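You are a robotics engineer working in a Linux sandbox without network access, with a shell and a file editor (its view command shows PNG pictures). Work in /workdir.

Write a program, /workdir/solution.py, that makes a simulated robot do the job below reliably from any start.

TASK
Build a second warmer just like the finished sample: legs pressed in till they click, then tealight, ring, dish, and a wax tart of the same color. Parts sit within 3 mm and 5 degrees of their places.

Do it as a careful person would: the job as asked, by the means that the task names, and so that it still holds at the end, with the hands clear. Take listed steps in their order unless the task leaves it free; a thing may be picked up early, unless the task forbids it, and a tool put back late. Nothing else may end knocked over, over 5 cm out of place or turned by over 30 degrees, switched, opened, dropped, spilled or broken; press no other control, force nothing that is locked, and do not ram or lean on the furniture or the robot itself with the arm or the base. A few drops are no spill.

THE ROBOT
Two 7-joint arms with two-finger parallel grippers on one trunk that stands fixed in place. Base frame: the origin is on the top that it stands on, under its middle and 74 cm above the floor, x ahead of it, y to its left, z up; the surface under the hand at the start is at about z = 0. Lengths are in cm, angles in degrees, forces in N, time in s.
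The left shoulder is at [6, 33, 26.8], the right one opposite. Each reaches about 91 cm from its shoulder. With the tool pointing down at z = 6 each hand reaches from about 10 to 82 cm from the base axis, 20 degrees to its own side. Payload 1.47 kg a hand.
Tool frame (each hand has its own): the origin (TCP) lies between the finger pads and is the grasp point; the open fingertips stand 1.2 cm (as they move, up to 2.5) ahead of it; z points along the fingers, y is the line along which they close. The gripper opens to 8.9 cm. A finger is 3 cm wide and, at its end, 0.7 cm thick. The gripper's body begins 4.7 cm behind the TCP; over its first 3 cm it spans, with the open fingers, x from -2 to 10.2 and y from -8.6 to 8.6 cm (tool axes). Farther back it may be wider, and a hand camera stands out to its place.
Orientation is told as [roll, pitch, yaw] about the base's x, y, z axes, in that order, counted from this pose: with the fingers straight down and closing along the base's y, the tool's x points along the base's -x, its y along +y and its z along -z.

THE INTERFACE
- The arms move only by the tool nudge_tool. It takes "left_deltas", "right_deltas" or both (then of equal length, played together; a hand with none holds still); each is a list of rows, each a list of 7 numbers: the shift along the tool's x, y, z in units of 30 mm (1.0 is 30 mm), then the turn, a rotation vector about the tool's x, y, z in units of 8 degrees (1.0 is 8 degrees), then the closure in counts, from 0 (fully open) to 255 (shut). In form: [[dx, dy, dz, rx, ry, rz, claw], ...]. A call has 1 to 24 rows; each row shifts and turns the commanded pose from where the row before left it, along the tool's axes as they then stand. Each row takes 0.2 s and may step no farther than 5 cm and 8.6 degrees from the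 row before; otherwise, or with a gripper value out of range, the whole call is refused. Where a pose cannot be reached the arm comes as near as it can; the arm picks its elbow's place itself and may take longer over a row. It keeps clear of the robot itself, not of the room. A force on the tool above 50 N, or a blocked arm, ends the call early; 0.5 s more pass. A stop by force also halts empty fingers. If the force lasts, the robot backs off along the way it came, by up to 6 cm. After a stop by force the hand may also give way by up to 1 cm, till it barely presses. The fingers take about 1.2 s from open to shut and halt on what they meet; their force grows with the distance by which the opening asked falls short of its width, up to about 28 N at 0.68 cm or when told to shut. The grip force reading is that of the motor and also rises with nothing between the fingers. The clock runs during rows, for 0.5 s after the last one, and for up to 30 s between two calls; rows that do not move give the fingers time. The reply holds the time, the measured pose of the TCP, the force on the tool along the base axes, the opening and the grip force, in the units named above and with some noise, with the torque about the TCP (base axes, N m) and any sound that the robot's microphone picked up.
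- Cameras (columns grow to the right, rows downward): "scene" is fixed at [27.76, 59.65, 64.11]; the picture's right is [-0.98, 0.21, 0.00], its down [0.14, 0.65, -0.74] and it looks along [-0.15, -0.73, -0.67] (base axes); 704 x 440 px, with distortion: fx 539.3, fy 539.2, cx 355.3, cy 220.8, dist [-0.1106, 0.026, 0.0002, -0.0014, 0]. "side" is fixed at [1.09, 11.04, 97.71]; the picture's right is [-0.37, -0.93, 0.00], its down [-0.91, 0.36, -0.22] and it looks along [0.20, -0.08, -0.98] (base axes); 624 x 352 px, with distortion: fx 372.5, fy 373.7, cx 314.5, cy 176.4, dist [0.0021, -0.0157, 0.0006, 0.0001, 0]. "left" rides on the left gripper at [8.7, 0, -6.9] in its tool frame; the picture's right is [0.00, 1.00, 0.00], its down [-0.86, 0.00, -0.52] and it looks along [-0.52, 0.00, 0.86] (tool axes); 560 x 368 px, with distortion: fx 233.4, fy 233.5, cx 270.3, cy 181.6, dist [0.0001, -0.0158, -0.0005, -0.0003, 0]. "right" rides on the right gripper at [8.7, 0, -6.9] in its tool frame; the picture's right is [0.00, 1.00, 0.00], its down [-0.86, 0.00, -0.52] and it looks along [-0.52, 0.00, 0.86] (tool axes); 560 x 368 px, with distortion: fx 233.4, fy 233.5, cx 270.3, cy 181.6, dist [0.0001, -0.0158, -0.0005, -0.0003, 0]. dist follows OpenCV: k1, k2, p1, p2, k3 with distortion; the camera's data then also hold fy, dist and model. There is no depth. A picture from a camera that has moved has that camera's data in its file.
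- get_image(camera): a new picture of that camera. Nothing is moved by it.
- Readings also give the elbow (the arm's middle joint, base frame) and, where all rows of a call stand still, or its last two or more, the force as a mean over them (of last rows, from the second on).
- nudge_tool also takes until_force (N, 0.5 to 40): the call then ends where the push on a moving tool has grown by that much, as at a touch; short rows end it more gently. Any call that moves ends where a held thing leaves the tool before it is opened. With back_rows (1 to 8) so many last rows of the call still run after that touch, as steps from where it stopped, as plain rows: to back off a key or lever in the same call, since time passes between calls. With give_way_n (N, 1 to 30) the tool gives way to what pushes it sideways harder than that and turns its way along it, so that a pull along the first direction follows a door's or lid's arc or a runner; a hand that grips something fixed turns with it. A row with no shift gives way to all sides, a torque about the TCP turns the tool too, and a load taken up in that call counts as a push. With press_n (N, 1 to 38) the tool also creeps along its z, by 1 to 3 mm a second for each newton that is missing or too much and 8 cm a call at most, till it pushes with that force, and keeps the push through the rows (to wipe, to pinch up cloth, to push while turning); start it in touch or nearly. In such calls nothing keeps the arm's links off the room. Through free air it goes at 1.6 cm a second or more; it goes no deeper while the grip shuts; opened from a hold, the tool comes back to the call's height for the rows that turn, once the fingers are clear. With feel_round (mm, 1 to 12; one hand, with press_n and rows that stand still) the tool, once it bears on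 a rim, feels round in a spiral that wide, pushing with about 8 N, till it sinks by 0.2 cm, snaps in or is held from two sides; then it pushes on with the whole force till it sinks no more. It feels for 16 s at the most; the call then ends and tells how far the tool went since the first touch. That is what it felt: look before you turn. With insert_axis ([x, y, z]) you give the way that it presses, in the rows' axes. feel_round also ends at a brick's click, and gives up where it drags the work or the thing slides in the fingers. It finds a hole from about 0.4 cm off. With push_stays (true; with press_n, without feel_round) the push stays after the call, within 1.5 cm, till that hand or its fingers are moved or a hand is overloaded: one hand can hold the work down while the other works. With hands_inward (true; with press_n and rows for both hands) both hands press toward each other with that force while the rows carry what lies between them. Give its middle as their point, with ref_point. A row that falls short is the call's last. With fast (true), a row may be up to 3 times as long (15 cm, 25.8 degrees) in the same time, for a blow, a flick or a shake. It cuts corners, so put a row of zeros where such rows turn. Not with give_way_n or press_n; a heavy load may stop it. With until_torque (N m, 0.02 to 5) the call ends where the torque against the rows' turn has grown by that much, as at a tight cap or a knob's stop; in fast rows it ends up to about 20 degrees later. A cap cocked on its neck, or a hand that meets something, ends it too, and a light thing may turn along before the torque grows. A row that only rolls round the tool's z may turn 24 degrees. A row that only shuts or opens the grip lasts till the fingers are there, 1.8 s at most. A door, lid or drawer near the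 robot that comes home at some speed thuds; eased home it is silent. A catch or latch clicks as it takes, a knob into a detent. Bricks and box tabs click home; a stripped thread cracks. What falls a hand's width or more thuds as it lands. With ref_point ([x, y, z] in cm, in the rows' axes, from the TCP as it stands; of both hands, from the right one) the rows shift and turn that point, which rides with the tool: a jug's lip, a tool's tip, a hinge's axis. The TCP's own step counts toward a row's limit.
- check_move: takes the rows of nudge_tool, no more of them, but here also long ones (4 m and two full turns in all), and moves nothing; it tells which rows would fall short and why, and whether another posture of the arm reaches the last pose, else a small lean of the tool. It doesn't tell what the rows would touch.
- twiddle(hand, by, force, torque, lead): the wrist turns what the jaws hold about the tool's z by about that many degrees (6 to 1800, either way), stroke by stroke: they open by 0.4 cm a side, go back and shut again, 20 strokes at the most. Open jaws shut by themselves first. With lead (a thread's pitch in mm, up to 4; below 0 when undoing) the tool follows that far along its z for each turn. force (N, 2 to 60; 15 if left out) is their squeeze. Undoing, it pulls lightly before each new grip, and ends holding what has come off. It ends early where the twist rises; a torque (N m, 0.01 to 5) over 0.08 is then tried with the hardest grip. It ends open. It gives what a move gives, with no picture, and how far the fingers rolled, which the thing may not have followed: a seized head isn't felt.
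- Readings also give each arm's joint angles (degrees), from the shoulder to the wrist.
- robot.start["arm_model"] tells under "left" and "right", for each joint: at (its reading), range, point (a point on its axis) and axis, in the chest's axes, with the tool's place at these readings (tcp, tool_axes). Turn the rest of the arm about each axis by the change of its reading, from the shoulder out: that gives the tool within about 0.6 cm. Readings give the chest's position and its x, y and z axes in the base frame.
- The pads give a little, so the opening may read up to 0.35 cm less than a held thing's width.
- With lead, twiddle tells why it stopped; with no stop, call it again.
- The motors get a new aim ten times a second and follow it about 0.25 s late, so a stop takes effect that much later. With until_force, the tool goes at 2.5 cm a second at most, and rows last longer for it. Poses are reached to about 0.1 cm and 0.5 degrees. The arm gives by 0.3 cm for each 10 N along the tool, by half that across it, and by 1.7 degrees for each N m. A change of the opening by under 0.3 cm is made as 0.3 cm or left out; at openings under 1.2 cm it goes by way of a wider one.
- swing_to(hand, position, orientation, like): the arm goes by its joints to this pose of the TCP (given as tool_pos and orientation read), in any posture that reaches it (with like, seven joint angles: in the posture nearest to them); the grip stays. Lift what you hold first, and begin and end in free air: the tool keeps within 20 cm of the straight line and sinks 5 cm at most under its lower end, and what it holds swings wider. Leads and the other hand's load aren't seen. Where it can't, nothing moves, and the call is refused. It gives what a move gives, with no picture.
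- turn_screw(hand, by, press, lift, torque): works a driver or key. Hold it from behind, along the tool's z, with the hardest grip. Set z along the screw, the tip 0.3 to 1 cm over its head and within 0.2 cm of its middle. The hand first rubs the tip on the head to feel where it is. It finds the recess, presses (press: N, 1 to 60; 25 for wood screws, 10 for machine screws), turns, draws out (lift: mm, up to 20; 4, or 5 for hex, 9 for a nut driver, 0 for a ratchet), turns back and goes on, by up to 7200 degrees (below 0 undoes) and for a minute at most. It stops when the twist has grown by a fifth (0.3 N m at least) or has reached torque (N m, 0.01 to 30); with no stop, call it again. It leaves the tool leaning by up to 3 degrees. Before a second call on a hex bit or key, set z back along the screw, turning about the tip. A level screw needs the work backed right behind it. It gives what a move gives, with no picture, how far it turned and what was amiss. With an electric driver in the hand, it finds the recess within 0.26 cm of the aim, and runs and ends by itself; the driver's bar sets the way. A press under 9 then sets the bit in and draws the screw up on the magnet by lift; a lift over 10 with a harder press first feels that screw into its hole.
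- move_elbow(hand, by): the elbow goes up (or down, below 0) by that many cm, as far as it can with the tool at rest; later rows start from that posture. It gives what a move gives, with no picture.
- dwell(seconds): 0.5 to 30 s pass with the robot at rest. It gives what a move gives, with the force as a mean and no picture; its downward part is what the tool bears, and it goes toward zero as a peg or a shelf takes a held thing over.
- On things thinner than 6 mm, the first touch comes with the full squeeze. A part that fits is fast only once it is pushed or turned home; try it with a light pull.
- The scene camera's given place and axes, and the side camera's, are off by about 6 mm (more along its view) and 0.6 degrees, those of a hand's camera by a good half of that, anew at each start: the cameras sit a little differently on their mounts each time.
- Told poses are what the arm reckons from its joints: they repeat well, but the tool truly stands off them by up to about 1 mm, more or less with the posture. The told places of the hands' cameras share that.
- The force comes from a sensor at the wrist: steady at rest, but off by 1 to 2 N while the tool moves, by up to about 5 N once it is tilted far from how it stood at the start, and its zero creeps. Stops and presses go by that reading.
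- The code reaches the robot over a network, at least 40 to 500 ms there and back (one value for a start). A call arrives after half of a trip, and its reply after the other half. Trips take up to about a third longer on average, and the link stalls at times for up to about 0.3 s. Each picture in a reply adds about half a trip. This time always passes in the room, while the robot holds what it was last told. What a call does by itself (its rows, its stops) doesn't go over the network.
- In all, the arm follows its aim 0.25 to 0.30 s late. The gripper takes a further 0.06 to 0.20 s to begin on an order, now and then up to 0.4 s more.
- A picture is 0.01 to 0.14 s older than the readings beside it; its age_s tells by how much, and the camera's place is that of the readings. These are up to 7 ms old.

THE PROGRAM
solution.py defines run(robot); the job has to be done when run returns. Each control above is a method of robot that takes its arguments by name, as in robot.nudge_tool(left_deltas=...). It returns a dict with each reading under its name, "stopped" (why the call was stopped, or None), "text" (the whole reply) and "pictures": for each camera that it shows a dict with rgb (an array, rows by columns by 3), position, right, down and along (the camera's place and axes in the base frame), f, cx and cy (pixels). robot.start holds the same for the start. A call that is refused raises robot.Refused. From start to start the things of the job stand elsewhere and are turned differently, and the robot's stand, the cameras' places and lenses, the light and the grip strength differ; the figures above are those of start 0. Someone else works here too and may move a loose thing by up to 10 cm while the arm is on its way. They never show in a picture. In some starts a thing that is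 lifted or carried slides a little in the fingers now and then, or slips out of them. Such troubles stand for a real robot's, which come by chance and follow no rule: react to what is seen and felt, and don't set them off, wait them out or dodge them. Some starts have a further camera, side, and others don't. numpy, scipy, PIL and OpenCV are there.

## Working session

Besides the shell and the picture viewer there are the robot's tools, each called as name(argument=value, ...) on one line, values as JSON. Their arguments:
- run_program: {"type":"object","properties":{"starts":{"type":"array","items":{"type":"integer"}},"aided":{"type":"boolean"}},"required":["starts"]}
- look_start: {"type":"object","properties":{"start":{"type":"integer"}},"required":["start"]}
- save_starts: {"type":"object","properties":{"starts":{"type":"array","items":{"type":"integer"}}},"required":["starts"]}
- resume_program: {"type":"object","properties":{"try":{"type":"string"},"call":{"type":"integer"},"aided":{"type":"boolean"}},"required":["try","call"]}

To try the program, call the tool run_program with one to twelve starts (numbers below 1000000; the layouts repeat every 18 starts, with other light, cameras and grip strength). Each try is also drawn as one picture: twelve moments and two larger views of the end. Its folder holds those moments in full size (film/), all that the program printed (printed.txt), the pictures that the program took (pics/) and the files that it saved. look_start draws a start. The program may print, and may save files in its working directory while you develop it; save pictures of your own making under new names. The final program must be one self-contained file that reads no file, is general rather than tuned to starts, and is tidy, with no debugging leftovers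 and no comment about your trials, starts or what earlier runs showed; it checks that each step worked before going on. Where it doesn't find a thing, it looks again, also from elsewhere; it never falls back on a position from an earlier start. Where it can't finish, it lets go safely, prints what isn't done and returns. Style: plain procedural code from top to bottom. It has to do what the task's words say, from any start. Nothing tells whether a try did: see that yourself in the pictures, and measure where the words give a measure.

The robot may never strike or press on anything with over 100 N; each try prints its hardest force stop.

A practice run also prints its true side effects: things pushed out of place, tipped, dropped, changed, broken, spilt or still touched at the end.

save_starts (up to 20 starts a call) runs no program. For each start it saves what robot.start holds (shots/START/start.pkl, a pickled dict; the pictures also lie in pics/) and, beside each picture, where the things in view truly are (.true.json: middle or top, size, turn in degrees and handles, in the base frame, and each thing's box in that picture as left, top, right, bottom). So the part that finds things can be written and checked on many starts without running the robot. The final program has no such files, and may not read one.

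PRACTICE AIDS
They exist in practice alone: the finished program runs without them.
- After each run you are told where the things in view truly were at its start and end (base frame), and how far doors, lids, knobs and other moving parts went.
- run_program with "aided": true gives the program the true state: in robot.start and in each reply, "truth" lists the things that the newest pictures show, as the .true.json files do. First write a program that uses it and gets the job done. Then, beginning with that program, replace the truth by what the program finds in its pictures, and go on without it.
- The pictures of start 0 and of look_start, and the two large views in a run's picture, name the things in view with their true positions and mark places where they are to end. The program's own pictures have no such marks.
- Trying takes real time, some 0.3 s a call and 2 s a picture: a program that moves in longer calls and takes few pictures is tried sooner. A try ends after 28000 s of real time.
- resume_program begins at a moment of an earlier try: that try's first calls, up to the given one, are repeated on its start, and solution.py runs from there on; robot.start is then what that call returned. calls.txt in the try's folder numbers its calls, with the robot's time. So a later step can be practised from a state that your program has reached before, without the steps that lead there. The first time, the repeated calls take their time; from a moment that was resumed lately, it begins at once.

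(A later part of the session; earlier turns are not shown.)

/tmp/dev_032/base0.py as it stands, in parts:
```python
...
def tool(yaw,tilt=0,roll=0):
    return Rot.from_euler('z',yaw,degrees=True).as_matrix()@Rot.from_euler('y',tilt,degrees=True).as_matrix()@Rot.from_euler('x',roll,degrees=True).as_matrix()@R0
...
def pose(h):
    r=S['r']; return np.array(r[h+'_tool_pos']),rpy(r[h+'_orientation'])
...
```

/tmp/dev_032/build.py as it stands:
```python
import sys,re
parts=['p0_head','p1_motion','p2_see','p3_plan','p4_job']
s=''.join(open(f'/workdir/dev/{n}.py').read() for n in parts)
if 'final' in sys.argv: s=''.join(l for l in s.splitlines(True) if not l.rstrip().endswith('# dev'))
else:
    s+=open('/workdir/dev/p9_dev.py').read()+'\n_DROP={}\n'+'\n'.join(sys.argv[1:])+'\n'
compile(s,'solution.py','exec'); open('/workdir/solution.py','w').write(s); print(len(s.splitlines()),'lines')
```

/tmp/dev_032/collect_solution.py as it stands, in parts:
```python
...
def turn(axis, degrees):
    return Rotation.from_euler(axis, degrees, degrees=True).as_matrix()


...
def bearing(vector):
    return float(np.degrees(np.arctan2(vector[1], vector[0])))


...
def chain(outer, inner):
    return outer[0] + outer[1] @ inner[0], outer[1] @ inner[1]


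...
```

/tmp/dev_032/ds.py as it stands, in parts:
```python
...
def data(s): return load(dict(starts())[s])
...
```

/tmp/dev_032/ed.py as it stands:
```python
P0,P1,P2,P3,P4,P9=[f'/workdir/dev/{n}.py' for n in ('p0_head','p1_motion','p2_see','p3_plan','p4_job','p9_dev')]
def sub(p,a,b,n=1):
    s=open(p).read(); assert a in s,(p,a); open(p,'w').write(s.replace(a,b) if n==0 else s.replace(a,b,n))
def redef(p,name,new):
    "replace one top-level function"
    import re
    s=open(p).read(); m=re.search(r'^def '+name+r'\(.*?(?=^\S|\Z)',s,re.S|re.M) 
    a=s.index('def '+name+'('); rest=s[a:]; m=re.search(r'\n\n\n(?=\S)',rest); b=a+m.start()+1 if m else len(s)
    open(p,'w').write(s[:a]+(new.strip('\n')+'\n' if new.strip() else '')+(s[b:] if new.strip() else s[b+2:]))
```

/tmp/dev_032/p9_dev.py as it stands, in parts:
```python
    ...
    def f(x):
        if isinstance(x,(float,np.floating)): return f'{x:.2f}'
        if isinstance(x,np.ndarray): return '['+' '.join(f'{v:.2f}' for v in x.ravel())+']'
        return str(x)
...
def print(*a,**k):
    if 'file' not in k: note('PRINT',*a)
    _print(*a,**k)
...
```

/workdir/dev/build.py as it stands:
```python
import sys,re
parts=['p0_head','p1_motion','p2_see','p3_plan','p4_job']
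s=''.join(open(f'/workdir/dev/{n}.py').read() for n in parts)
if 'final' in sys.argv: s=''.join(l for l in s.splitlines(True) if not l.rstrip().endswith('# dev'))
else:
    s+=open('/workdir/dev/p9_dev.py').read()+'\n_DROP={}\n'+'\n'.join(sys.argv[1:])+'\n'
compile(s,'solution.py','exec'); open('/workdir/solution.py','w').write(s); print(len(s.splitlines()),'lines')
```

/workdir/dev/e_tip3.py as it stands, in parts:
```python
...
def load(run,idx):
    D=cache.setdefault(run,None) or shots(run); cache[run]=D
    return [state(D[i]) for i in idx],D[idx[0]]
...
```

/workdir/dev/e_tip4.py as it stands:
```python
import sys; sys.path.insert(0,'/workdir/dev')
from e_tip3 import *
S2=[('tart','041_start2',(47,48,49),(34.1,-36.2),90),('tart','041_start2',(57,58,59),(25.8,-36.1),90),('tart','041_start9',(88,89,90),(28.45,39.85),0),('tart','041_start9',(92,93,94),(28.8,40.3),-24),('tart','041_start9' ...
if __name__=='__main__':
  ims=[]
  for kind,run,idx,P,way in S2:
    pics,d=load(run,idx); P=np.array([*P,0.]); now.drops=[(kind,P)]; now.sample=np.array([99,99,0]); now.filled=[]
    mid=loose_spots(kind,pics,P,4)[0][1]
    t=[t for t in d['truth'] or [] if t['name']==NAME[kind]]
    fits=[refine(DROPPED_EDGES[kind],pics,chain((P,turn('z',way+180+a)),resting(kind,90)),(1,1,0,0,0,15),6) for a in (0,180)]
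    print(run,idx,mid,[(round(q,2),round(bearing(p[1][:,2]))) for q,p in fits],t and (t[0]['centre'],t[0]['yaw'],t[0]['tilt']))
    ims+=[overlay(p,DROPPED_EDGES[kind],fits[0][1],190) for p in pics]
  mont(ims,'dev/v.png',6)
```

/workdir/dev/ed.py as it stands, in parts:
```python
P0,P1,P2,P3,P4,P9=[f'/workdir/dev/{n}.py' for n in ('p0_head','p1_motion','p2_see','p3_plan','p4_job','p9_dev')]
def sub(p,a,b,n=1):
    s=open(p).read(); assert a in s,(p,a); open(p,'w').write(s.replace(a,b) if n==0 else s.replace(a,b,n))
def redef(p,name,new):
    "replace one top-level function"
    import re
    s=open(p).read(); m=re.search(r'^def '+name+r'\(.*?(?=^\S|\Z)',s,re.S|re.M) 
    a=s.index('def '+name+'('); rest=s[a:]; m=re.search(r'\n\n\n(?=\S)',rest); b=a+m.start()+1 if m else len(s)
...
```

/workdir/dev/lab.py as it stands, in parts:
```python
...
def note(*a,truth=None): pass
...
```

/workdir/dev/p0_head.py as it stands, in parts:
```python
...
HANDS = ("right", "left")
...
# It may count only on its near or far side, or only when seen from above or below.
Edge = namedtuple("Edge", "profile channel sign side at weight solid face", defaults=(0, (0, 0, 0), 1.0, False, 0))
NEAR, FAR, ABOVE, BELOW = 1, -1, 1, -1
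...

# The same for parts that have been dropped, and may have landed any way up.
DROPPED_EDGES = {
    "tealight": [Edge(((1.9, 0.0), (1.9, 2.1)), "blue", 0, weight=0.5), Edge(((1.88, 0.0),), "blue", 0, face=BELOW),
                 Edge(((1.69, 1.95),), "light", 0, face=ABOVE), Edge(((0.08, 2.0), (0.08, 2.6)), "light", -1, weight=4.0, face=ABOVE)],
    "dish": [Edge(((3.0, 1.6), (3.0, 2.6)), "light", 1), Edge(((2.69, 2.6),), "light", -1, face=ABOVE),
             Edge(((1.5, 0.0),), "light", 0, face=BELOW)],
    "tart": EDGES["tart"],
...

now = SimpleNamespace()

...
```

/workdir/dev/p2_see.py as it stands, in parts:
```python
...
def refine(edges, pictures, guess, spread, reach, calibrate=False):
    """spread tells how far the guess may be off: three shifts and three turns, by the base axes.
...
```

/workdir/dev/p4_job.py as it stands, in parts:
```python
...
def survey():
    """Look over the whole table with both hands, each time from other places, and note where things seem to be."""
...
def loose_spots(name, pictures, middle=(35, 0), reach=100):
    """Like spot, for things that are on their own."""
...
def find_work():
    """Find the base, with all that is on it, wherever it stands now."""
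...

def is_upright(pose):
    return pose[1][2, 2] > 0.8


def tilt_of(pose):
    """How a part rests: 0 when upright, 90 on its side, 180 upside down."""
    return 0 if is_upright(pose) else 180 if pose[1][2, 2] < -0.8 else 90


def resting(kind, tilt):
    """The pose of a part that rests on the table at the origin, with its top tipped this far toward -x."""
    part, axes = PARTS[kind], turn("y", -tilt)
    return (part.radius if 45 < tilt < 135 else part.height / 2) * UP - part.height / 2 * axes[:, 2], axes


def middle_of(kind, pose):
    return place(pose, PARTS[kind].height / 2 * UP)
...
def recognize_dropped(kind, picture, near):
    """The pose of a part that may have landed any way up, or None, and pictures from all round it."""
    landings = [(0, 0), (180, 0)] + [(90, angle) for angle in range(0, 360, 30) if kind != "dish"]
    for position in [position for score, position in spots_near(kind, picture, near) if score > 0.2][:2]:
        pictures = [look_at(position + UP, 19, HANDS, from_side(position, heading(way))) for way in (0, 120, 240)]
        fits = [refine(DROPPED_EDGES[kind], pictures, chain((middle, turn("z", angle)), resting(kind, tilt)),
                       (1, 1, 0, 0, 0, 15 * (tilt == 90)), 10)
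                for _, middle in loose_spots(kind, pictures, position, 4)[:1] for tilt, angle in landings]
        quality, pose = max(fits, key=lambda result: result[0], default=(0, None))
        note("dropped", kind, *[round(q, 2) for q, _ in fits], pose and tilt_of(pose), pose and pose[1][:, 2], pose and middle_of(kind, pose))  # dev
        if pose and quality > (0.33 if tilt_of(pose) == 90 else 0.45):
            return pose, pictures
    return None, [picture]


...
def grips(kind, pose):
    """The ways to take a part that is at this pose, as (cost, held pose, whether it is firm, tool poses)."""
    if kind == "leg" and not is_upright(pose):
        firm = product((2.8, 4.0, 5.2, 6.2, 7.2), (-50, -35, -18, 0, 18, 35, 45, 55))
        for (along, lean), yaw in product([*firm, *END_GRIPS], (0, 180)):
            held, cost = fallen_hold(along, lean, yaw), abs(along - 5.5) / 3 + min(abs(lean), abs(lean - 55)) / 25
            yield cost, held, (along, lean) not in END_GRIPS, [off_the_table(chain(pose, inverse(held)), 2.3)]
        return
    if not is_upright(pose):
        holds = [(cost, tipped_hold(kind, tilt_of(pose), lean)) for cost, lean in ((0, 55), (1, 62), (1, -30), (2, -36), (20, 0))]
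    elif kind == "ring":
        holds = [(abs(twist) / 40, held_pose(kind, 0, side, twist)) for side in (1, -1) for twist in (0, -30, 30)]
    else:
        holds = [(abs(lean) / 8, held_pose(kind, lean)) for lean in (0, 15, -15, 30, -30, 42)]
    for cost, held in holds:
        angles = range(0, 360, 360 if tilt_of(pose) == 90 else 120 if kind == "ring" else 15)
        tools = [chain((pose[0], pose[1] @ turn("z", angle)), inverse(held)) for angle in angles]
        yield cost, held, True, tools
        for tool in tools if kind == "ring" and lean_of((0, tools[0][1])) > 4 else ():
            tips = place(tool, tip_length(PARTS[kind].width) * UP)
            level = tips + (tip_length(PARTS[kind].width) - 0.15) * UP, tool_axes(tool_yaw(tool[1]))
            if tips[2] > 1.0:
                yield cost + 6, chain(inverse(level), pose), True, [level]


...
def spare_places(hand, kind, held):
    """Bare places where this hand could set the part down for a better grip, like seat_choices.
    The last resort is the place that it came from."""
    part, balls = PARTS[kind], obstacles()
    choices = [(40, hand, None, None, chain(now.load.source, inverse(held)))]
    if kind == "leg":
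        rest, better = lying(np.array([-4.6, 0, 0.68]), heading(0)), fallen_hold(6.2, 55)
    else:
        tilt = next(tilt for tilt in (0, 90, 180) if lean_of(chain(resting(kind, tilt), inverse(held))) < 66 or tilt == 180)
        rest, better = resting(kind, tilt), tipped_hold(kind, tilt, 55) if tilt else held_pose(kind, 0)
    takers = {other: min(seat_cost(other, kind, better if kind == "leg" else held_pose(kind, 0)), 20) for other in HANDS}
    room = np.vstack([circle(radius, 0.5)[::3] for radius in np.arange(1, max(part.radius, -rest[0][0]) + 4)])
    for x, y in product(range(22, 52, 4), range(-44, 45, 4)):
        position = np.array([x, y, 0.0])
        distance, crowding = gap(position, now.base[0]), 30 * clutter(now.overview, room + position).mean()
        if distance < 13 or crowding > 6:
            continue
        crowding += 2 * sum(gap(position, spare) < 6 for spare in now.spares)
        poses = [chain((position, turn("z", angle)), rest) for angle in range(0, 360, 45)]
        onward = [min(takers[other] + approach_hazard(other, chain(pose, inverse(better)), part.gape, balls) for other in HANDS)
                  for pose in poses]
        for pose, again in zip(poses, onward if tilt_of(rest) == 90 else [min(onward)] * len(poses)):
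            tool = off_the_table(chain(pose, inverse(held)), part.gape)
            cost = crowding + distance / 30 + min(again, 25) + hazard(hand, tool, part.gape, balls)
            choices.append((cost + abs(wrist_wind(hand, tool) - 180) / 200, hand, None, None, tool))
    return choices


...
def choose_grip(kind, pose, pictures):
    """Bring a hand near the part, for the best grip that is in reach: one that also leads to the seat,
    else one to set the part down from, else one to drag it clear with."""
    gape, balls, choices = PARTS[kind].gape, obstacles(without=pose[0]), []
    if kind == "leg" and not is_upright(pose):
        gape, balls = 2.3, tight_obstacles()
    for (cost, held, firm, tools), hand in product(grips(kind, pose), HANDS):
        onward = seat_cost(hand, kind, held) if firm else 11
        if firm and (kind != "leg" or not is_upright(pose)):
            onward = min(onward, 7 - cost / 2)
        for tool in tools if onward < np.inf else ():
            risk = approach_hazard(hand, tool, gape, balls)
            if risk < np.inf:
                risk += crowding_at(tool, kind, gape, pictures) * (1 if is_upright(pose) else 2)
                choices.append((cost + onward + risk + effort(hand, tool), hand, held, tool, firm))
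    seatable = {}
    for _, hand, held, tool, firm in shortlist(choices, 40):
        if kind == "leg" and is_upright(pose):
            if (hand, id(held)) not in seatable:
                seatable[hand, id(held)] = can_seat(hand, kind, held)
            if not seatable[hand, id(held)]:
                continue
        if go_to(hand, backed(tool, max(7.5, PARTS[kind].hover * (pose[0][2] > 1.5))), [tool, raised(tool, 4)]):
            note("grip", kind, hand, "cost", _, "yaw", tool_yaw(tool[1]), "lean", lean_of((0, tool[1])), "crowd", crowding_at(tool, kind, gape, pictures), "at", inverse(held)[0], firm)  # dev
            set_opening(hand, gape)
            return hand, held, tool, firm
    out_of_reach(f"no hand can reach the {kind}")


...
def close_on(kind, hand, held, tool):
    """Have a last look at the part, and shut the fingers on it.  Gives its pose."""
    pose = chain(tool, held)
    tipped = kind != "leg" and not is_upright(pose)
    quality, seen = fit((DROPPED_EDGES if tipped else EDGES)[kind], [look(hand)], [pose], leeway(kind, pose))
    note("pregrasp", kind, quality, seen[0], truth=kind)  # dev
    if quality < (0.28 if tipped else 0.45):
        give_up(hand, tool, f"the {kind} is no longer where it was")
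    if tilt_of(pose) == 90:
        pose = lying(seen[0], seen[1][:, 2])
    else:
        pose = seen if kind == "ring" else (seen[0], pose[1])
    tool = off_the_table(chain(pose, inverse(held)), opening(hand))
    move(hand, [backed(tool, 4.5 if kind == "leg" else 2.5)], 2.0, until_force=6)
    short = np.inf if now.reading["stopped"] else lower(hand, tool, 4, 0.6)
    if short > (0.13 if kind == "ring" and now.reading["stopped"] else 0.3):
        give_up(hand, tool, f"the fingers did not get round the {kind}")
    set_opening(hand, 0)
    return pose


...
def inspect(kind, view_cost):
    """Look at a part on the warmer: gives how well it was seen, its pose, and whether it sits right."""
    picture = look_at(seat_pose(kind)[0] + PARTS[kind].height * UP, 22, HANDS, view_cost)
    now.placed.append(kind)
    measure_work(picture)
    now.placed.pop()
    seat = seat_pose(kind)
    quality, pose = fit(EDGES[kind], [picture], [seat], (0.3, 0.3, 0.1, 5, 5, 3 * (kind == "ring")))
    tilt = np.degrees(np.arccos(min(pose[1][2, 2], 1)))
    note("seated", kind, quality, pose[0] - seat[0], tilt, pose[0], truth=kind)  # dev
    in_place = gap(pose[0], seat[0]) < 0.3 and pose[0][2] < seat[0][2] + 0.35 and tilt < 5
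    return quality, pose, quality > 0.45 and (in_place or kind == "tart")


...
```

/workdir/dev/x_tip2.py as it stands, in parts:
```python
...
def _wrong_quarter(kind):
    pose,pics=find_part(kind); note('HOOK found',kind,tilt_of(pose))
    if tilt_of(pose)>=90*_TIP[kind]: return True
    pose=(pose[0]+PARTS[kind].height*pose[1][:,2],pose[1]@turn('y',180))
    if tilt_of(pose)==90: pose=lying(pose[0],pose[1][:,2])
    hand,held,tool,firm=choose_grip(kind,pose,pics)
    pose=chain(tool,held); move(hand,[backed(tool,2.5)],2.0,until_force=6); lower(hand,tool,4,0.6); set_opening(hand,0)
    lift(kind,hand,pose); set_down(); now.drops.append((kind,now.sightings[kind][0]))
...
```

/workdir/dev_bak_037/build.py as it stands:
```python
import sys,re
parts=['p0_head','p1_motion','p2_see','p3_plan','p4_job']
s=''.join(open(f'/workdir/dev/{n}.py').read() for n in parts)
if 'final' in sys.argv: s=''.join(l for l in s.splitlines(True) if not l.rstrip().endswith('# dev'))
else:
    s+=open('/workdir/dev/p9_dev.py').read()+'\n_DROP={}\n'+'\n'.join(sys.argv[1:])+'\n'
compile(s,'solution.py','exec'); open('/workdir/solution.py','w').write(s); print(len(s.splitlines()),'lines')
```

```bash
cd /workdir; python3 - <<'EOF'
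import sys; sys.path.insert(0,'/workdir/dev')
from e_tip4 import *
now.sample=np.array([99,99,0])
T=[('039_start0',(21,22,24),(30,-35.9),(90,-90)),('039_start5',(21,22,24),(22.4,-43.7),(90,-135)),('040_start7',(27,28,30),(22,19.8),(90,0)),('041_start9',(20,21,22),(26.1,28.45),(90,-91)),('041_start9',(43,44,45),(26.1,28.45),(90,-91)),('041_start9',(72,73,74),(22.4,43.9),(90,-45)),('041_start2',(35,36,37),(30,-28),(90,-92)),('041_start12',(42,43,44),(30,31.7),(90,-92)),
('041_start2',(25,26,27),(30,12.1),(180,0)),('041_start9',(66,67,68),(30,-3.9),(180,0)),('041_start2',(41,42,43),(30,12.1),(0,0)),('041_start9',(78,79,80),(46.3,12),(0,0)),
('041_start9',(23,24,25),(33.25,22.55),None),('041_start9',(46,47,48),(34.2,22.1),None)]
W=Edge(((0.08, 2.0), (0.08, 2.6)), "light", -1, weight=4.0, face=ABOVE); S=((1.9,0.0),(1.9,2.1))
V={'now':DROPPED_EDGES['tealight'],
'grey':[Edge(S,"light",0,weight=0.5),Edge(((1.85,0.0),),"blue",0,face=BELOW,weight=0.5),Edge(((1.75,0.0),),"light",0,face=BELOW,weight=0.5),Edge(((1.69,1.95),),"light",0,face=ABOVE),W._replace(weight=6.0)],
'b':[Edge(S,"light",0,weight=0.5),Edge(((1.85,0.0),),"blue",0,face=BELOW),Edge(((1.69,1.95),),"light",1,face=ABOVE),W]}
for name,E in V.items():
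  print(name)
  for run,idx,P,tr in T:
    pics,d=load(run,idx); now.filled=[]; now.drops=[('tealight',0)]; mid=loose_spots('tealight',pics,np.array([*P,0.]),4)[0][1]
    F=[]
    for tilt,a in [(0,0),(180,0)]+list(product((90,),range(0,360,30))):
        g=chain((mid,turn('z',a)),resting('tealight',tilt)); q,pose=refine(E,pics,g,(1,1,0.1*(0<tilt<180),0,0,15*(0<tilt<180)),10); F.append((q,tilt,bearing(pose[1][:,2])))
    ok=lambda f:tr and f[1]==tr[0] and (tr[0]!=90 or np.cos(np.radians(f[2]-tr[1]))>0.9)
    b=max([f for f in F if ok(f)],default=(0,0,0)); w=max(f for f in F if not ok(f)); print(f'   {tr} right {b[0]:.2f} d{b[2]:.0f} | wrong {w[0]:.2f} t{w[1]}', '' if b>w or not tr else 'BAD')
EOF
```

```text
now
   (90, -90) right 0.55 d-89 | wrong 0.32 t90 
   (90, -135) right 0.38 d-137 | wrong 0.36 t90 
   (90, 0) right 0.48 d0 | wrong 0.44 t90 
   (90, -91) right 0.33 d-92 | wrong 0.26 t90 
   (90, -91) right 0.34 d-95 | wrong 0.31 t90 
   (90, -45) right 0.42 d-45 | wrong 0.37 t90 
   (90, -92) right 0.45 d-90 | wrong 0.39 t90 
   (90, -92) right 0.44 d-92 | wrong 0.37 t90 
   (180, 0) right 0.64 d180 | wrong 0.44 t0 
   (180, 0) right 0.66 d180 | wrong 0.31 t0 
   (0, 0) right 0.72 d0 | wrong 0.24 t90 
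   (0, 0) right 0.68 d0 | wrong 0.25 t180 
   None right 0.00 d0 | wrong 0.16 t90 
   None right 0.00 d0 | wrong 0.20 t90 
grey
   (90, -90) right 0.64 d-88 | wrong 0.39 t90 
   (90, -135) right 0.44 d-136 | wrong 0.35 t90 
   (90, 0) right 0.53 d-0 | wrong 0.43 t90 
   (90, -91) right 0.43 d-91 | wrong 0.34 t90 
   (90, -91) right 0.47 d-90 | wrong 0.28 t90 
   (90, -45) right 0.50 d-45 | wrong 0.35 t90 
   (90, -92) right 0.46 d-92 | wrong 0.35 t90 
   (90, -92) right 0.49 d-93 | wrong 0.39 t90 
   (180, 0) right 0.66 d180 | wrong 0.40 t0 
   (180, 0) right 0.68 d180 | wrong 0.31 t0 
   (0, 0) right 0.85 d0 | wrong 0.38 t180 
   (0, 0) right 0.74 d0 | wrong 0.36 t180 
   None right 0.00 d0 | wrong 0.23 t0 
   None right 0.00 d0 | wrong 0.25 t90 
b
   (90, -90) right 0.61 d-89 | wrong 0.33 t90 
   (90, -135) right 0.37 d-138 | wrong 0.36 t90 
   (90, 0) right 0.52 d1 | wrong 0.41 t90 
   (90, -91) right 0.37 d-86 | wrong 0.40 t90 BAD
   (90, -91) right 0.43 d-91 | wrong 0.43 t90 
   (90, -45) right 0.51 d-45 | wrong 0.36 t90 
   (90, -92) right 0.51 d-92 | wrong 0.47 t90 
   (90, -92) right 0.44 d-92 | wrong 0.41 t90 
   (180, 0) right 0.70 d180 | wrong 0.47 t0 
   (180, 0) right 0.72 d180 | wrong 0.35 t0 
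   (0, 0) right 0.84 d0 | wrong 0.35 t180 
   (0, 0) right 0.74 d0 | wrong 0.31 t180 
   None right 0.00 d0 | wrong 0.18 t0 
   None right 0.00 d0 | wrong 0.23 t90 
```

```bash
cd /workdir; cat > /tmp/e6.py <<'EOF'
import sys,re; sys.path.insert(0,'/workdir/dev')
from ed import *
s=open(P0).read(); a=s.index('# The same for parts that have been dropped'); b=s.index('now = SimpleNamespace()')
open(P0,'w').write(s[:a]+'''# The same for parts that have been dropped, and the tilts at which they can come to rest.
DROPPED_EDGES = {
    "tealight": [Edge(((1.9, 0.0), (1.9, 2.1)), "light", weight=0.5),
                 Edge(((1.85, 0.0),), "blue", weight=0.5, face=BELOW),
                 Edge(((1.75, 0.0),), "light", weight=0.5, face=BELOW),
                 Edge(((1.69, 1.95),), "light", face=ABOVE),
                 Edge(((0.08, 2.0), (0.08, 2.6)), "light", -1, weight=6.0, face=ABOVE)],
    "dish": [Edge(((3.0, 1.6), (3.0, 2.6)), "light", 1),
             Edge(((2.69, 2.6),), "light", -1, face=ABOVE),
             Edge(((1.5, 0.0),), "light", face=BELOW)],
    "tart": [Edge(((1.15, 0.0), (1.42, 0.6), (1.45, 1.7)), "tint", 1)],
}
LANDINGS = {"tealight": (0, 90, 180), "dish": (0, 180), "tart": (0, 69, 90, 180)}

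'''+s[b:])
sub(P0,'defaults=(0, (0, 0, 0), 1.0, False, 0)','defaults=(0, 0, (0, 0, 0), 1.0, False, 0)')
redef(P4,'tilt_of','''
def tilt_of(pose):
    return float(np.degrees(np.arccos(np.clip(pose[1][2, 2], -1, 1))))


def is_upright(pose):
    return tilt_of(pose) < 37


def is_lying(pose):
    return 37 <= tilt_of(pose) < 143
''')
sub(P4,'''def is_upright(pose):
    return pose[1][2, 2] > 0.8


''','')
sub(P4,'''    landings = [(0, 0), (180, 0)] + [(90, angle) for angle in range(0, 360, 30) if kind != "dish"]
''','''    rests = [resting(kind, tilt) for tilt in LANDINGS[kind]]
    landings = [(rest, angle) for rest in rests for angle in range(0, 360, 30 if is_lying(rest) else 360)]
''')
sub(P4,'''chain((middle, turn("z", angle)), resting(kind, tilt)),
                       (1, 1, 0, 0, 0, 15 * (tilt == 90)), 10)
                for _, middle in loose_spots(kind, pictures, position, 4)[:1] for tilt, angle in landings]''','''chain((middle, turn("z", angle)), rest),
                       (1, 1, 0.1, 0, 0, 15) if is_lying(rest) else (1, 1, 0, 0, 0, 0), 10)
                for _, middle in loose_spots(kind, pictures, position, 4)[:1] for rest, angle in landings]''')
sub(P4,'''*[round(q, 2) for q, _ in fits], pose and tilt_of(pose)''','''quality, "rival", max([q for q, p in fits if p[1][:, 2] @ pose[1][:, 2] < 0.8], default=0), pose and tilt_of(pose)''')
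sub(P4,'(0.33 if tilt_of(pose) == 90 else 0.45)','(0.35 if is_lying(pose) else 0.45)')
sub(P4,'360 if tilt_of(pose) == 90 else 120','360 if is_lying(pose) else 120')
sub(P4,'onward if tilt_of(rest) == 90 else','onward if is_lying(rest) else')
sub(P4,'''    if tilt_of(pose) == 90:
        pose = lying''','''    if is_lying(pose):
        pose = lying''')
sub(P4,'''    tilt = np.degrees(np.arccos(min(pose[1][2, 2], 1)))
    note("seated", kind, quality, pose[0] - seat[0], tilt,''','''    note("seated", kind, quality, pose[0] - seat[0], tilt_of(pose),''')
sub(P4,'+ 0.35 and tilt < 5','+ 0.35 and tilt_of(pose) < 5')
redef(P4,'lean_of','''
def lean_of(pose):
    """How far the hand leans at this pose; of a held pose, how far it must lean for the part to be upright."""
    return 180 - tilt_of(pose)
''')
sub(P4,'lean_of((0, tools[0][1]))','lean_of(tools[0])')
sub(P4,'lean_of((0, tool[1]))','lean_of(tool)')
EOF
python3 /tmp/e6.py; sed -i 's/if tilt_of(pose)>=90\*_TIP\[kind\]: return True/if tilt_of(pose)>=90*_TIP[kind]-25: return True/; s/if tilt_of(pose)==90:/if is_lying(pose):/; s/^_TIP=.*/_TIP={"tart":2}/' dev/x_tip2.py
cat > dev/x_resume.py <<'EOF'
def _restore(run,i,**more):
    D=pickle.load(open(f'/workdir/runs/{run}/data.pkl','rb'))
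    for d in D[:i+1]: now.mount[d['hand']]=d['mount']
    d=D[i]; now.base=d['base']; now.filled=list(d['filled']); now.placed=list(d['placed']); now.wax=d['wax']; now.calibrated=set(HANDS)
    now.sample=np.array([99.,99,0]); now.standing=[]; now.bulk=np.full((300,520),20.); vars(now).update(more)
def get_ready():
    if not now.base: _RESTORE()
    survey(); find_work()
_il=install_leg; _in=install
def install_leg(n):
    if len(now.filled)<n: _il(n)
def install(kind):
    if kind not in now.placed: _in(kind)
EOF
python3 dev/build.py "$(cat dev/x_resume.py)" "_RESTORE=lambda: _restore('037_start143',36,drops=[('dish',np.array([37.,-55,0]))])"
```

```text
1881 lines
```

resume_program(try="037_start143", call=299)

```text
start 143: the program ran to its end; ended at 773 s after 173 calls; force stops 0; side effects: none; picture: runs/042_start143/film.png
truly, at the start (base frame, cm): warmer base middle [28.4, -33.0, 1.2], turned -178.0 degrees; tall tealight middle [14.5, -17.5, 1.1], turned -173.0 degrees; warmer ring middle [62.5, -52.3, 0.4], turned 156.0 degrees; warmer dish middle [38.2, -52.1, 1.3], turned -168.0 degrees; pink wax tart middle [29.9, 3.1, 0.9], turned 136.0 degrees; brass leg middle [29.6, -16.0, 5.9], turned -39.0 degrees; brass leg middle [33.5, -19.2, 5.9], turned -39.0 degrees; brass leg middle [37.4, -22.3, 5.9], turned -39.0 degrees; sample warmer middle [50.9, -15.6, 7.7], turned -45.0 degrees; leg block middle [33.5, -19.2, 1.0], turned -39.0 degrees; ring rest middle [48.4, -39.3, 0.5], turned -45.0 degrees; green wax tart middle [60.8, -41.0, 0.9], turned -45.0 degrees
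truly, at the end (base frame, cm): warmer base middle [28.4, -33.0, 1.2], turned -178.0 degrees; tall tealight middle [28.4, -33.1, 2.7], turned 158.0 degrees; warmer ring middle [28.4, -33.0, 10.0], turned -179.0 degrees; warmer dish middle [28.5, -33.0, 10.1], turned -79.0 degrees; pink wax tart middle [28.5, -33.1, 10.2], turned 33.0 degrees; brass leg middle [28.5, -36.6, 6.3], turned 21.0 degrees; brass leg middle [25.3, -31.3, 6.3], turned -108.0 degrees; brass leg middle [31.5, -31.2, 6.3], turned -22.0 degrees
The warmer is built.
```

```bash
cd /workdir; cut -c1-170 runs/042_start143/log.txt | head -30; python3 dev/build.py "$(cat dev/x_tip2.py)"
```

```text
543 #7 survey [50.20 -15.70 0.00] [-0.01 0.36] standing 0 base 0.81 [ 29. -33.] leg 0.07 [ -1. -62.] tealight 0.32 [28. 68.] ring 0.17 [ 29. -39.] dish 0.92 [ 36. -55.] t
556 #8 work 0.71 [28.55 -32.63 0.77] 31.53 
599 #12 dropped dish 0.76 rival 0.11 180.00 [-0.00 0.00 -1.00] [36.59 -55.86 1.30] 
608 #12 grip dish right cost 7.46 yaw 60.00 lean 55.00 crowd 0.00 at [0.86 0.00 -0.07] True 
609 #13 pregrasp dish 0.76 [36.59 -55.90 2.65] 
629 #14 load dish 0.36 [0.00 0.00 -0.47] in tool [0.67 0.00 1.24] [38.95 -43.11 11.05] 
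636 #14 set down dish left 0.41 [38.92 -43.08 3.00] 
672 #18 dropped dish 0.97 rival 0.12 0.00 [0.00 0.00 1.00] [40.42 -41.81 1.30] 
679 #18 grip dish right cost 0.68 yaw -195.00 lean 0.00 crowd 0.01 at [0.40 -0.00 3.77] True 
680 #19 pregrasp dish 0.97 [40.43 -41.82 0.00] 
695 #20 load dish 0.85 [0.03 0.02 -0.04] in tool [-0.38 0.01 3.78] [28.58 -32.66 18.01] 
695 #20 work 0.69 [28.45 -33.04 -0.03] 31.42 
704 #20 feel dish 0 0 left -0.04 True off [0.01 0.03] 
713 #21 work 0.86 [28.39 -33.02 -0.06] 31.07 
713 #21 seated dish 0.96 [0.00 0.02 -0.00] 0.21 [28.39 -33.00 8.74] 
721 #22 recognize tart 0.78 [29.98 3.04 0.00] 
725 #22 grip tart right cost 0.65 yaw -75.00 lean 0.00 crowd 0.00 at [0.00 0.00 3.31] True 
727 #23 pregrasp tart 0.73 [29.99 3.03 0.00] 
742 #24 load tart 0.77 [-0.02 0.01 -0.13] in tool [-0.01 -0.03 3.48] [28.44 -32.98 16.14] 
742 #24 work 0.81 [28.41 -33.00 -0.10] 31.34 
751 #24 feel tart 0 0 left 0.00 True off [0.05 0.05] 
759 #25 work 0.80 [28.43 -32.98 -0.16] 30.76 
759 #25 seated tart 0.86 [-0.00 -0.14 0.00] 2.42 [28.43 -33.12 9.15] 
762 #26 work 0.79 [28.43 -32.96 -0.19] 30.68 
762 #26 center 0.75 dish [0.06 0.10] tart [0.04 -0.01] 0.06 
772 #26 PRINT The warmer is built. 
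772 #26 cpu 15.33 
1895 lines
```

run_program(starts=[3,10,16], aided=true)

```text
start 3: the program ran to its end; ended at 361 s after 230 calls; force stops 0; side effects: none; picture: runs/043_start3/film.png
truly, at the start (base frame, cm): warmer base middle [27.5, -9.9, 1.2], turned -90.0 degrees; tall tealight middle [12.2, -13.5, 1.1], turned 13.0 degrees; warmer ring middle [35.2, -26.4, 1.4], turned -135.0 degrees; warmer dish middle [6.5, -22.6, 1.3], turned -130.0 degrees; pink wax tart middle [20.5, 1.0, 0.9], turned -171.0 degrees; brass leg middle [37.5, 15.5, 5.9], turned -98.0 degrees; brass leg middle [36.8, 10.6, 5.9], turned -98.0 degrees; brass leg middle [36.1, 5.6, 5.9], turned -98.0 degrees; leaflet middle [55.6, -50.0, 13.3], turned 90.0 degrees; leg block middle [36.8, 10.6, 1.0], turned -98.0 degrees; carousel turntable middle [73.0, -22.0, 10.3], turned 90.0 degrees; sample warmer middle [45.0, -12.0, 7.7], turned -90.0 degrees; green wax tart middle [34.0, -37.0, 0.9], turned -90.0 degrees; ring rest middle [30.6, -26.0, 0.5], turned -108.0 degrees; carousel base middle [81.0, -50.0, 0.9], turned 90.0 degrees; fan wheel middle [89.0, -28.5, 1.4], turned 90.0 degrees
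truly, at the end (base frame, cm): warmer base middle [27.5, -9.9, 1.2], turned -90.0 degrees; tall tealight middle [12.2, -13.5, 1.1], turned 13.0 degrees; warmer ring middle [35.2, -26.4, 1.4], turned -135.0 degrees; warmer dish middle [6.5, -22.6, 1.3], turned -130.0 degrees; pink wax tart middle [26.0, 7.9, 0.9], turned 16.0 degrees; brass leg middle [37.5, 15.5, 5.9], turned -98.0 degrees; brass leg middle [36.8, 10.6, 5.9], turned -98.0 degrees; brass leg middle [36.1, 5.6, 5.9], turned -98.0 degrees
The warmer is built.

start 10: the program ran to its end; ended at 567 s after 318 calls; force stops 0; side effects: none; picture: runs/043_start10/film.png
truly, at the start (base frame, cm): warmer base middle [22.7, -28.5, 1.2], turned 145.0 degrees; tall tealight middle [25.1, 7.9, 1.1], turned 4.0 degrees; warmer ring middle [14.9, -14.9, 0.4], turned 88.0 degrees; warmer dish middle [9.9, 9.1, 1.3], turned -162.0 degrees; pink wax tart middle [18.9, 18.7, 0.9], turned -1.0 degrees; brass leg middle [37.6, 31.1, 5.9], turned -101.0 degrees; brass leg middle [36.6, 26.2, 5.9], turned -101.0 degrees; brass leg middle [35.6, 21.3, 5.9], turned -101.0 degrees; sample warmer middle [45.0, 3.0, 7.7], turned -90.0 degrees; leaflet middle [55.6, -35.0, 13.3], turned 90.0 degrees; green wax tart middle [34.0, -22.0, 0.9], turned -90.0 degrees; ring rest middle [26.5, -12.0, 0.5], turned -90.0 degrees; leg block middle [36.6, 26.2, 1.0], turned -101.0 degrees
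truly, at the end (base frame, cm): warmer base middle [22.7, -28.5, 1.2], turned 145.0 degrees; tall tealight middle [25.1, 7.9, 1.1], turned 4.0 degrees; warmer ring middle [14.9, -14.9, 0.4], turned 88.0 degrees; warmer dish middle [9.9, 9.1, 1.3], turned -162.0 degrees; pink wax tart middle [26.0, 0.1, 0.9], turned -4.0 degrees; brass leg middle [37.6, 31.1, 5.9], turned -101.0 degrees; brass leg middle [36.6, 26.2, 5.9], turned -101.0 degrees; brass leg middle [35.6, 21.3, 5.9], turned -101.0 degrees
The warmer is built.

start 16: the program ran to its end; ended at 626 s after 393 calls; force stops 0; side effects: none; picture: runs/043_start16/film.png
truly, at the start (base frame, cm): warmer base middle [16.9, -11.5, 1.2], turned -58.0 degrees; tall tealight middle [24.3, 11.5, 1.1], turned -87.0 degrees; warmer ring middle [24.9, -32.5, 1.4], turned 163.0 degrees; warmer dish middle [22.9, -53.0, 1.3], turned 150.0 degrees; pink wax tart middle [44.2, -2.5, 0.9], turned 167.0 degrees; brass leg middle [30.2, -2.2, 5.9], turned -82.0 degrees; brass leg middle [30.9, -7.2, 5.9], turned -82.0 degrees; brass leg middle [31.6, -12.1, 5.9], turned -82.0 degrees; sample warmer middle [45.0, -17.0, 7.7], turned -90.0 degrees; leg block middle [30.9, -7.2, 1.0], turned -82.0 degrees; leaflet middle [55.6, -55.0, 13.3], turned 90.0 degrees; green wax tart middle [34.0, -42.0, 0.9], turned -90.0 degrees; ring rest middle [21.9, -34.5, 0.5], turned -108.0 degrees; carousel turntable middle [73.0, -27.0, 10.3], turned 90.0 degrees; teal party t-shirt middle [76.4, 18.0, 0.2], its own corners (two of the hem, then the upper outer ends) [[99.5, 34.7, 0.2], [99.5, 1.4, 0.2], [64.9, -7.2, 0.3], [64.9, 43.2, 0.3]], the middle of its top edge [56.1, 18.0, 0.2], 100% lying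 open
truly, at the end (base frame, cm): warmer base middle [16.9, -11.5, 1.2], turned -58.0 degrees; tall tealight middle [24.3, 11.5, 1.1], turned -87.0 degrees; warmer ring middle [24.9, -32.5, 1.4], turned 163.0 degrees; warmer dish middle [22.9, -53.0, 1.3], turned 150.0 degrees; pink wax tart middle [37.8, 8.2, 0.9], turned -1.0 degrees; brass leg middle [30.2, -2.2, 5.9], turned -82.0 degrees; brass leg middle [30.9, -7.2, 5.9], turned -82.0 degrees; brass leg middle [31.6, -12.1, 5.9], turned -82.0 degrees
The warmer is built.
```

```bash
cd /workdir; grep -E "dropped|HOOK|RIGHTED|grip |set down" runs/043_*/log.txt | cut -c1-220 | head -80; ls runs | tail -8
```

```text
runs/043_start10/log.txt:155 #17 HOOK found tart 0.00 
runs/043_start10/log.txt:161 #17 grip tart right cost 8.20 yaw -195.00 lean 30.00 crowd 0.19 at [-0.13 0.00 -1.39] True 
runs/043_start10/log.txt:202 #18 set down tart left 0.03 [34.00 -36.85 2.85] 
runs/043_start10/log.txt:232 #22 dropped tart 0.89 rival 0.50 69.00 [0.09 -0.93 0.36] [34.30 -35.41 1.49] 
runs/043_start10/log.txt:232 #22 HOOK found tart 69.00 
runs/043_start10/log.txt:248 #22 grip tart right cost 8.23 yaw -84.21 lean 30.00 crowd 0.00 at [1.44 0.00 0.16] True 
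runs/043_start10/log.txt:278 #23 set down tart left 0.23 [34.60 -43.40 1.50] 
runs/043_start10/log.txt:314 #27 dropped tart 0.87 rival 0.62 90.00 [0.73 0.69 0.00] [34.25 -44.33 1.51] 
runs/043_start10/log.txt:314 #27 HOOK found tart 90.00 
runs/043_start10/log.txt:320 #27 grip tart right cost 7.82 yaw 43.49 lean 30.00 crowd 0.00 at [1.59 0.00 0.72] True 
runs/043_start10/log.txt:345 #28 set down tart left 0.09 [26.00 0.00 2.02] 
runs/043_start10/log.txt:382 #32 dropped tart 0.80 rival 0.54 180.00 [-0.00 0.00 -1.00] [26.07 0.09 0.85] 
runs/043_start10/log.txt:382 #32 HOOK found tart 180.00 
runs/043_start10/log.txt:382 #32 HOOK done 
runs/043_start10/log.txt:411 #36 dropped tart 0.75 rival 0.55 180.00 [-0.00 0.00 -1.00] [26.06 0.07 0.85] 
runs/043_start10/log.txt:420 #36 grip tart right cost 7.84 yaw -120.00 lean 30.00 crowd 0.00 at [-0.13 0.00 -1.39] True 
runs/043_start10/log.txt:445 #38 set down tart left 0.08 [34.00 -36.85 2.77] 
runs/043_start10/log.txt:487 #42 dropped tart 0.90 rival 0.51 69.00 [-0.03 0.93 0.36] [34.10 -36.33 1.51] 
runs/043_start10/log.txt:495 #42 grip tart right cost 3.24 yaw -268.39 lean 62.00 crowd 0.00 at [0.61 0.00 2.65] True 
runs/043_start10/log.txt:523 #44 set down tart left 0.14 [26.00 0.00 0.07] 
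runs/043_start10/log.txt:552 #48 dropped tart 0.98 rival 0.75 0.00 [0.00 0.00 1.00] [26.01 -0.04 0.85] 
runs/043_start10/log.txt:552 #48 RIGHTED tart 
runs/043_start16/log.txt:146 #17 HOOK found tart 0.00 
runs/043_start16/log.txt:156 #17 grip tart right cost 7.50 yaw -240.00 lean 55.00 crowd 0.00 at [1.14 0.00 -1.17] True 
runs/043_start16/log.txt:179 #18 set down tart left 0.02 [22.85 20.00 1.87] 
runs/043_start16/log.txt:211 #22 dropped tart 0.87 rival 0.58 90.00 [1.00 -0.01 0.00] [21.99 20.06 1.52] 
runs/043_start16/log.txt:211 #22 HOOK found tart 90.00 
runs/043_start16/log.txt:230 #22 grip tart right cost 17.98 yaw -0.35 lean 0.00 crowd 0.00 at [1.13 0.00 0.85] True 
runs/043_start16/log.txt:262 #23 set down tart left 0.42 [21.40 3.40 1.50] 
runs/043_start16/log.txt:290 #27 dropped tart 0.92 rival 0.58 90.00 [-0.72 -0.69 0.00] [21.89 4.05 1.54] 
runs/043_start16/log.txt:290 #27 HOOK found tart 90.00 
runs/043_start16/log.txt:300 #27 grip tart right cost 7.96 yaw -135.99 lean 30.00 crowd 0.00 at [1.59 0.00 0.72] True 
runs/043_start16/log.txt:326 #28 set down tart left 0.05 [30.00 -24.00 1.98] 
runs/043_start16/log.txt:361 #32 dropped tart 0.58 rival 0.52 180.00 [-0.00 0.00 -1.00] [29.97 -23.83 0.85] 
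runs/043_start16/log.txt:361 #32 HOOK found tart 180.00 
runs/043_start16/log.txt:361 #32 HOOK done 
runs/043_start16/log.txt:392 #36 dropped tart 0.68 rival 0.46 180.00 [-0.00 0.00 -1.00] [29.92 -23.84 0.85] 
runs/043_start16/log.txt:408 #36 grip tart right cost 7.99 yaw -90.00 lean 55.00 crowd 0.00 at [1.14 0.00 -1.17] True 
runs/043_start16/log.txt:433 #38 set down tart left 0.09 [22.85 20.00 1.87] 
runs/043_start16/log.txt:467 #42 dropped tart 0.90 rival 0.56 90.00 [-1.00 -0.00 0.00] [21.96 20.13 1.57] 
runs/043_start16/log.txt:489 #42 grip tart left cost 22.44 yaw 0.09 lean 0.00 crowd 0.00 at [1.13 0.00 0.85] True 
runs/043_start16/log.txt:516 #44 set down tart left 0.48 [21.40 3.40 1.50] 
runs/043_start16/log.txt:549 #48 dropped tart 0.92 rival 0.62 90.00 [0.72 0.70 0.00] [22.00 3.80 1.52] 
runs/043_start16/log.txt:556 #48 grip tart left cost 7.63 yaw 44.33 lean 55.00 crowd 0.00 at [1.37 0.00 1.99] True 
runs/043_start16/log.txt:582 #50 set down tart left 0.07 [38.00 8.00 1.01] 
runs/043_start16/log.txt:614 #54 dropped tart 0.92 rival 0.65 0.00 [0.00 0.00 1.00] [37.71 8.09 0.85] 
runs/043_start16/log.txt:614 #54 RIGHTED tart 
runs/043_start3/log.txt:138 #17 HOOK found tart 0.00 
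runs/043_start3/log.txt:144 #17 grip tart right cost 7.52 yaw -120.00 lean 30.00 crowd 0.00 at [-0.13 0.00 -1.39] True 
runs/043_start3/log.txt:157 #17 HOOK the tart slipped out of the fingers 
runs/043_start3/log.txt:187 #21 dropped tart 0.84 rival 0.53 180.00 [-0.00 0.00 -1.00] [22.39 5.72 0.85] 
runs/043_start3/log.txt:187 #21 HOOK found tart 180.00 
runs/043_start3/log.txt:187 #21 HOOK done 
runs/043_start3/log.txt:216 #25 dropped tart 0.93 rival 0.53 180.00 [-0.00 0.00 -1.00] [22.39 5.71 0.85] 
runs/043_start3/log.txt:226 #25 grip tart right cost 7.86 yaw -105.00 lean 30.00 crowd 0.00 at [-0.13 0.00 -1.39] True 
runs/043_start3/log.txt:249 #27 set down tart left 0.11 [26.00 -36.85 2.87] 
runs/043_start3/log.txt:280 #31 dropped tart 0.92 rival 0.69 90.00 [-0.05 1.00 0.00] [25.18 -35.94 1.47] 
runs/043_start3/log.txt:288 #31 grip tart right cost 7.70 yaw -267.04 lean 55.00 crowd 0.00 at [1.37 0.00 1.99] True 
runs/043_start3/log.txt:315 #33 set down tart left 0.07 [26.00 8.00 1.04] 
runs/043_start3/log.txt:345 #37 dropped tart 0.95 rival 0.77 0.00 [0.00 0.00 1.00] [25.99 7.84 0.85] 
runs/043_start3/log.txt:345 #37 RIGHTED tart 
040_start7
041_start12
041_start2
041_start9
042_start143
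043_start10
043_start16
043_start3
```

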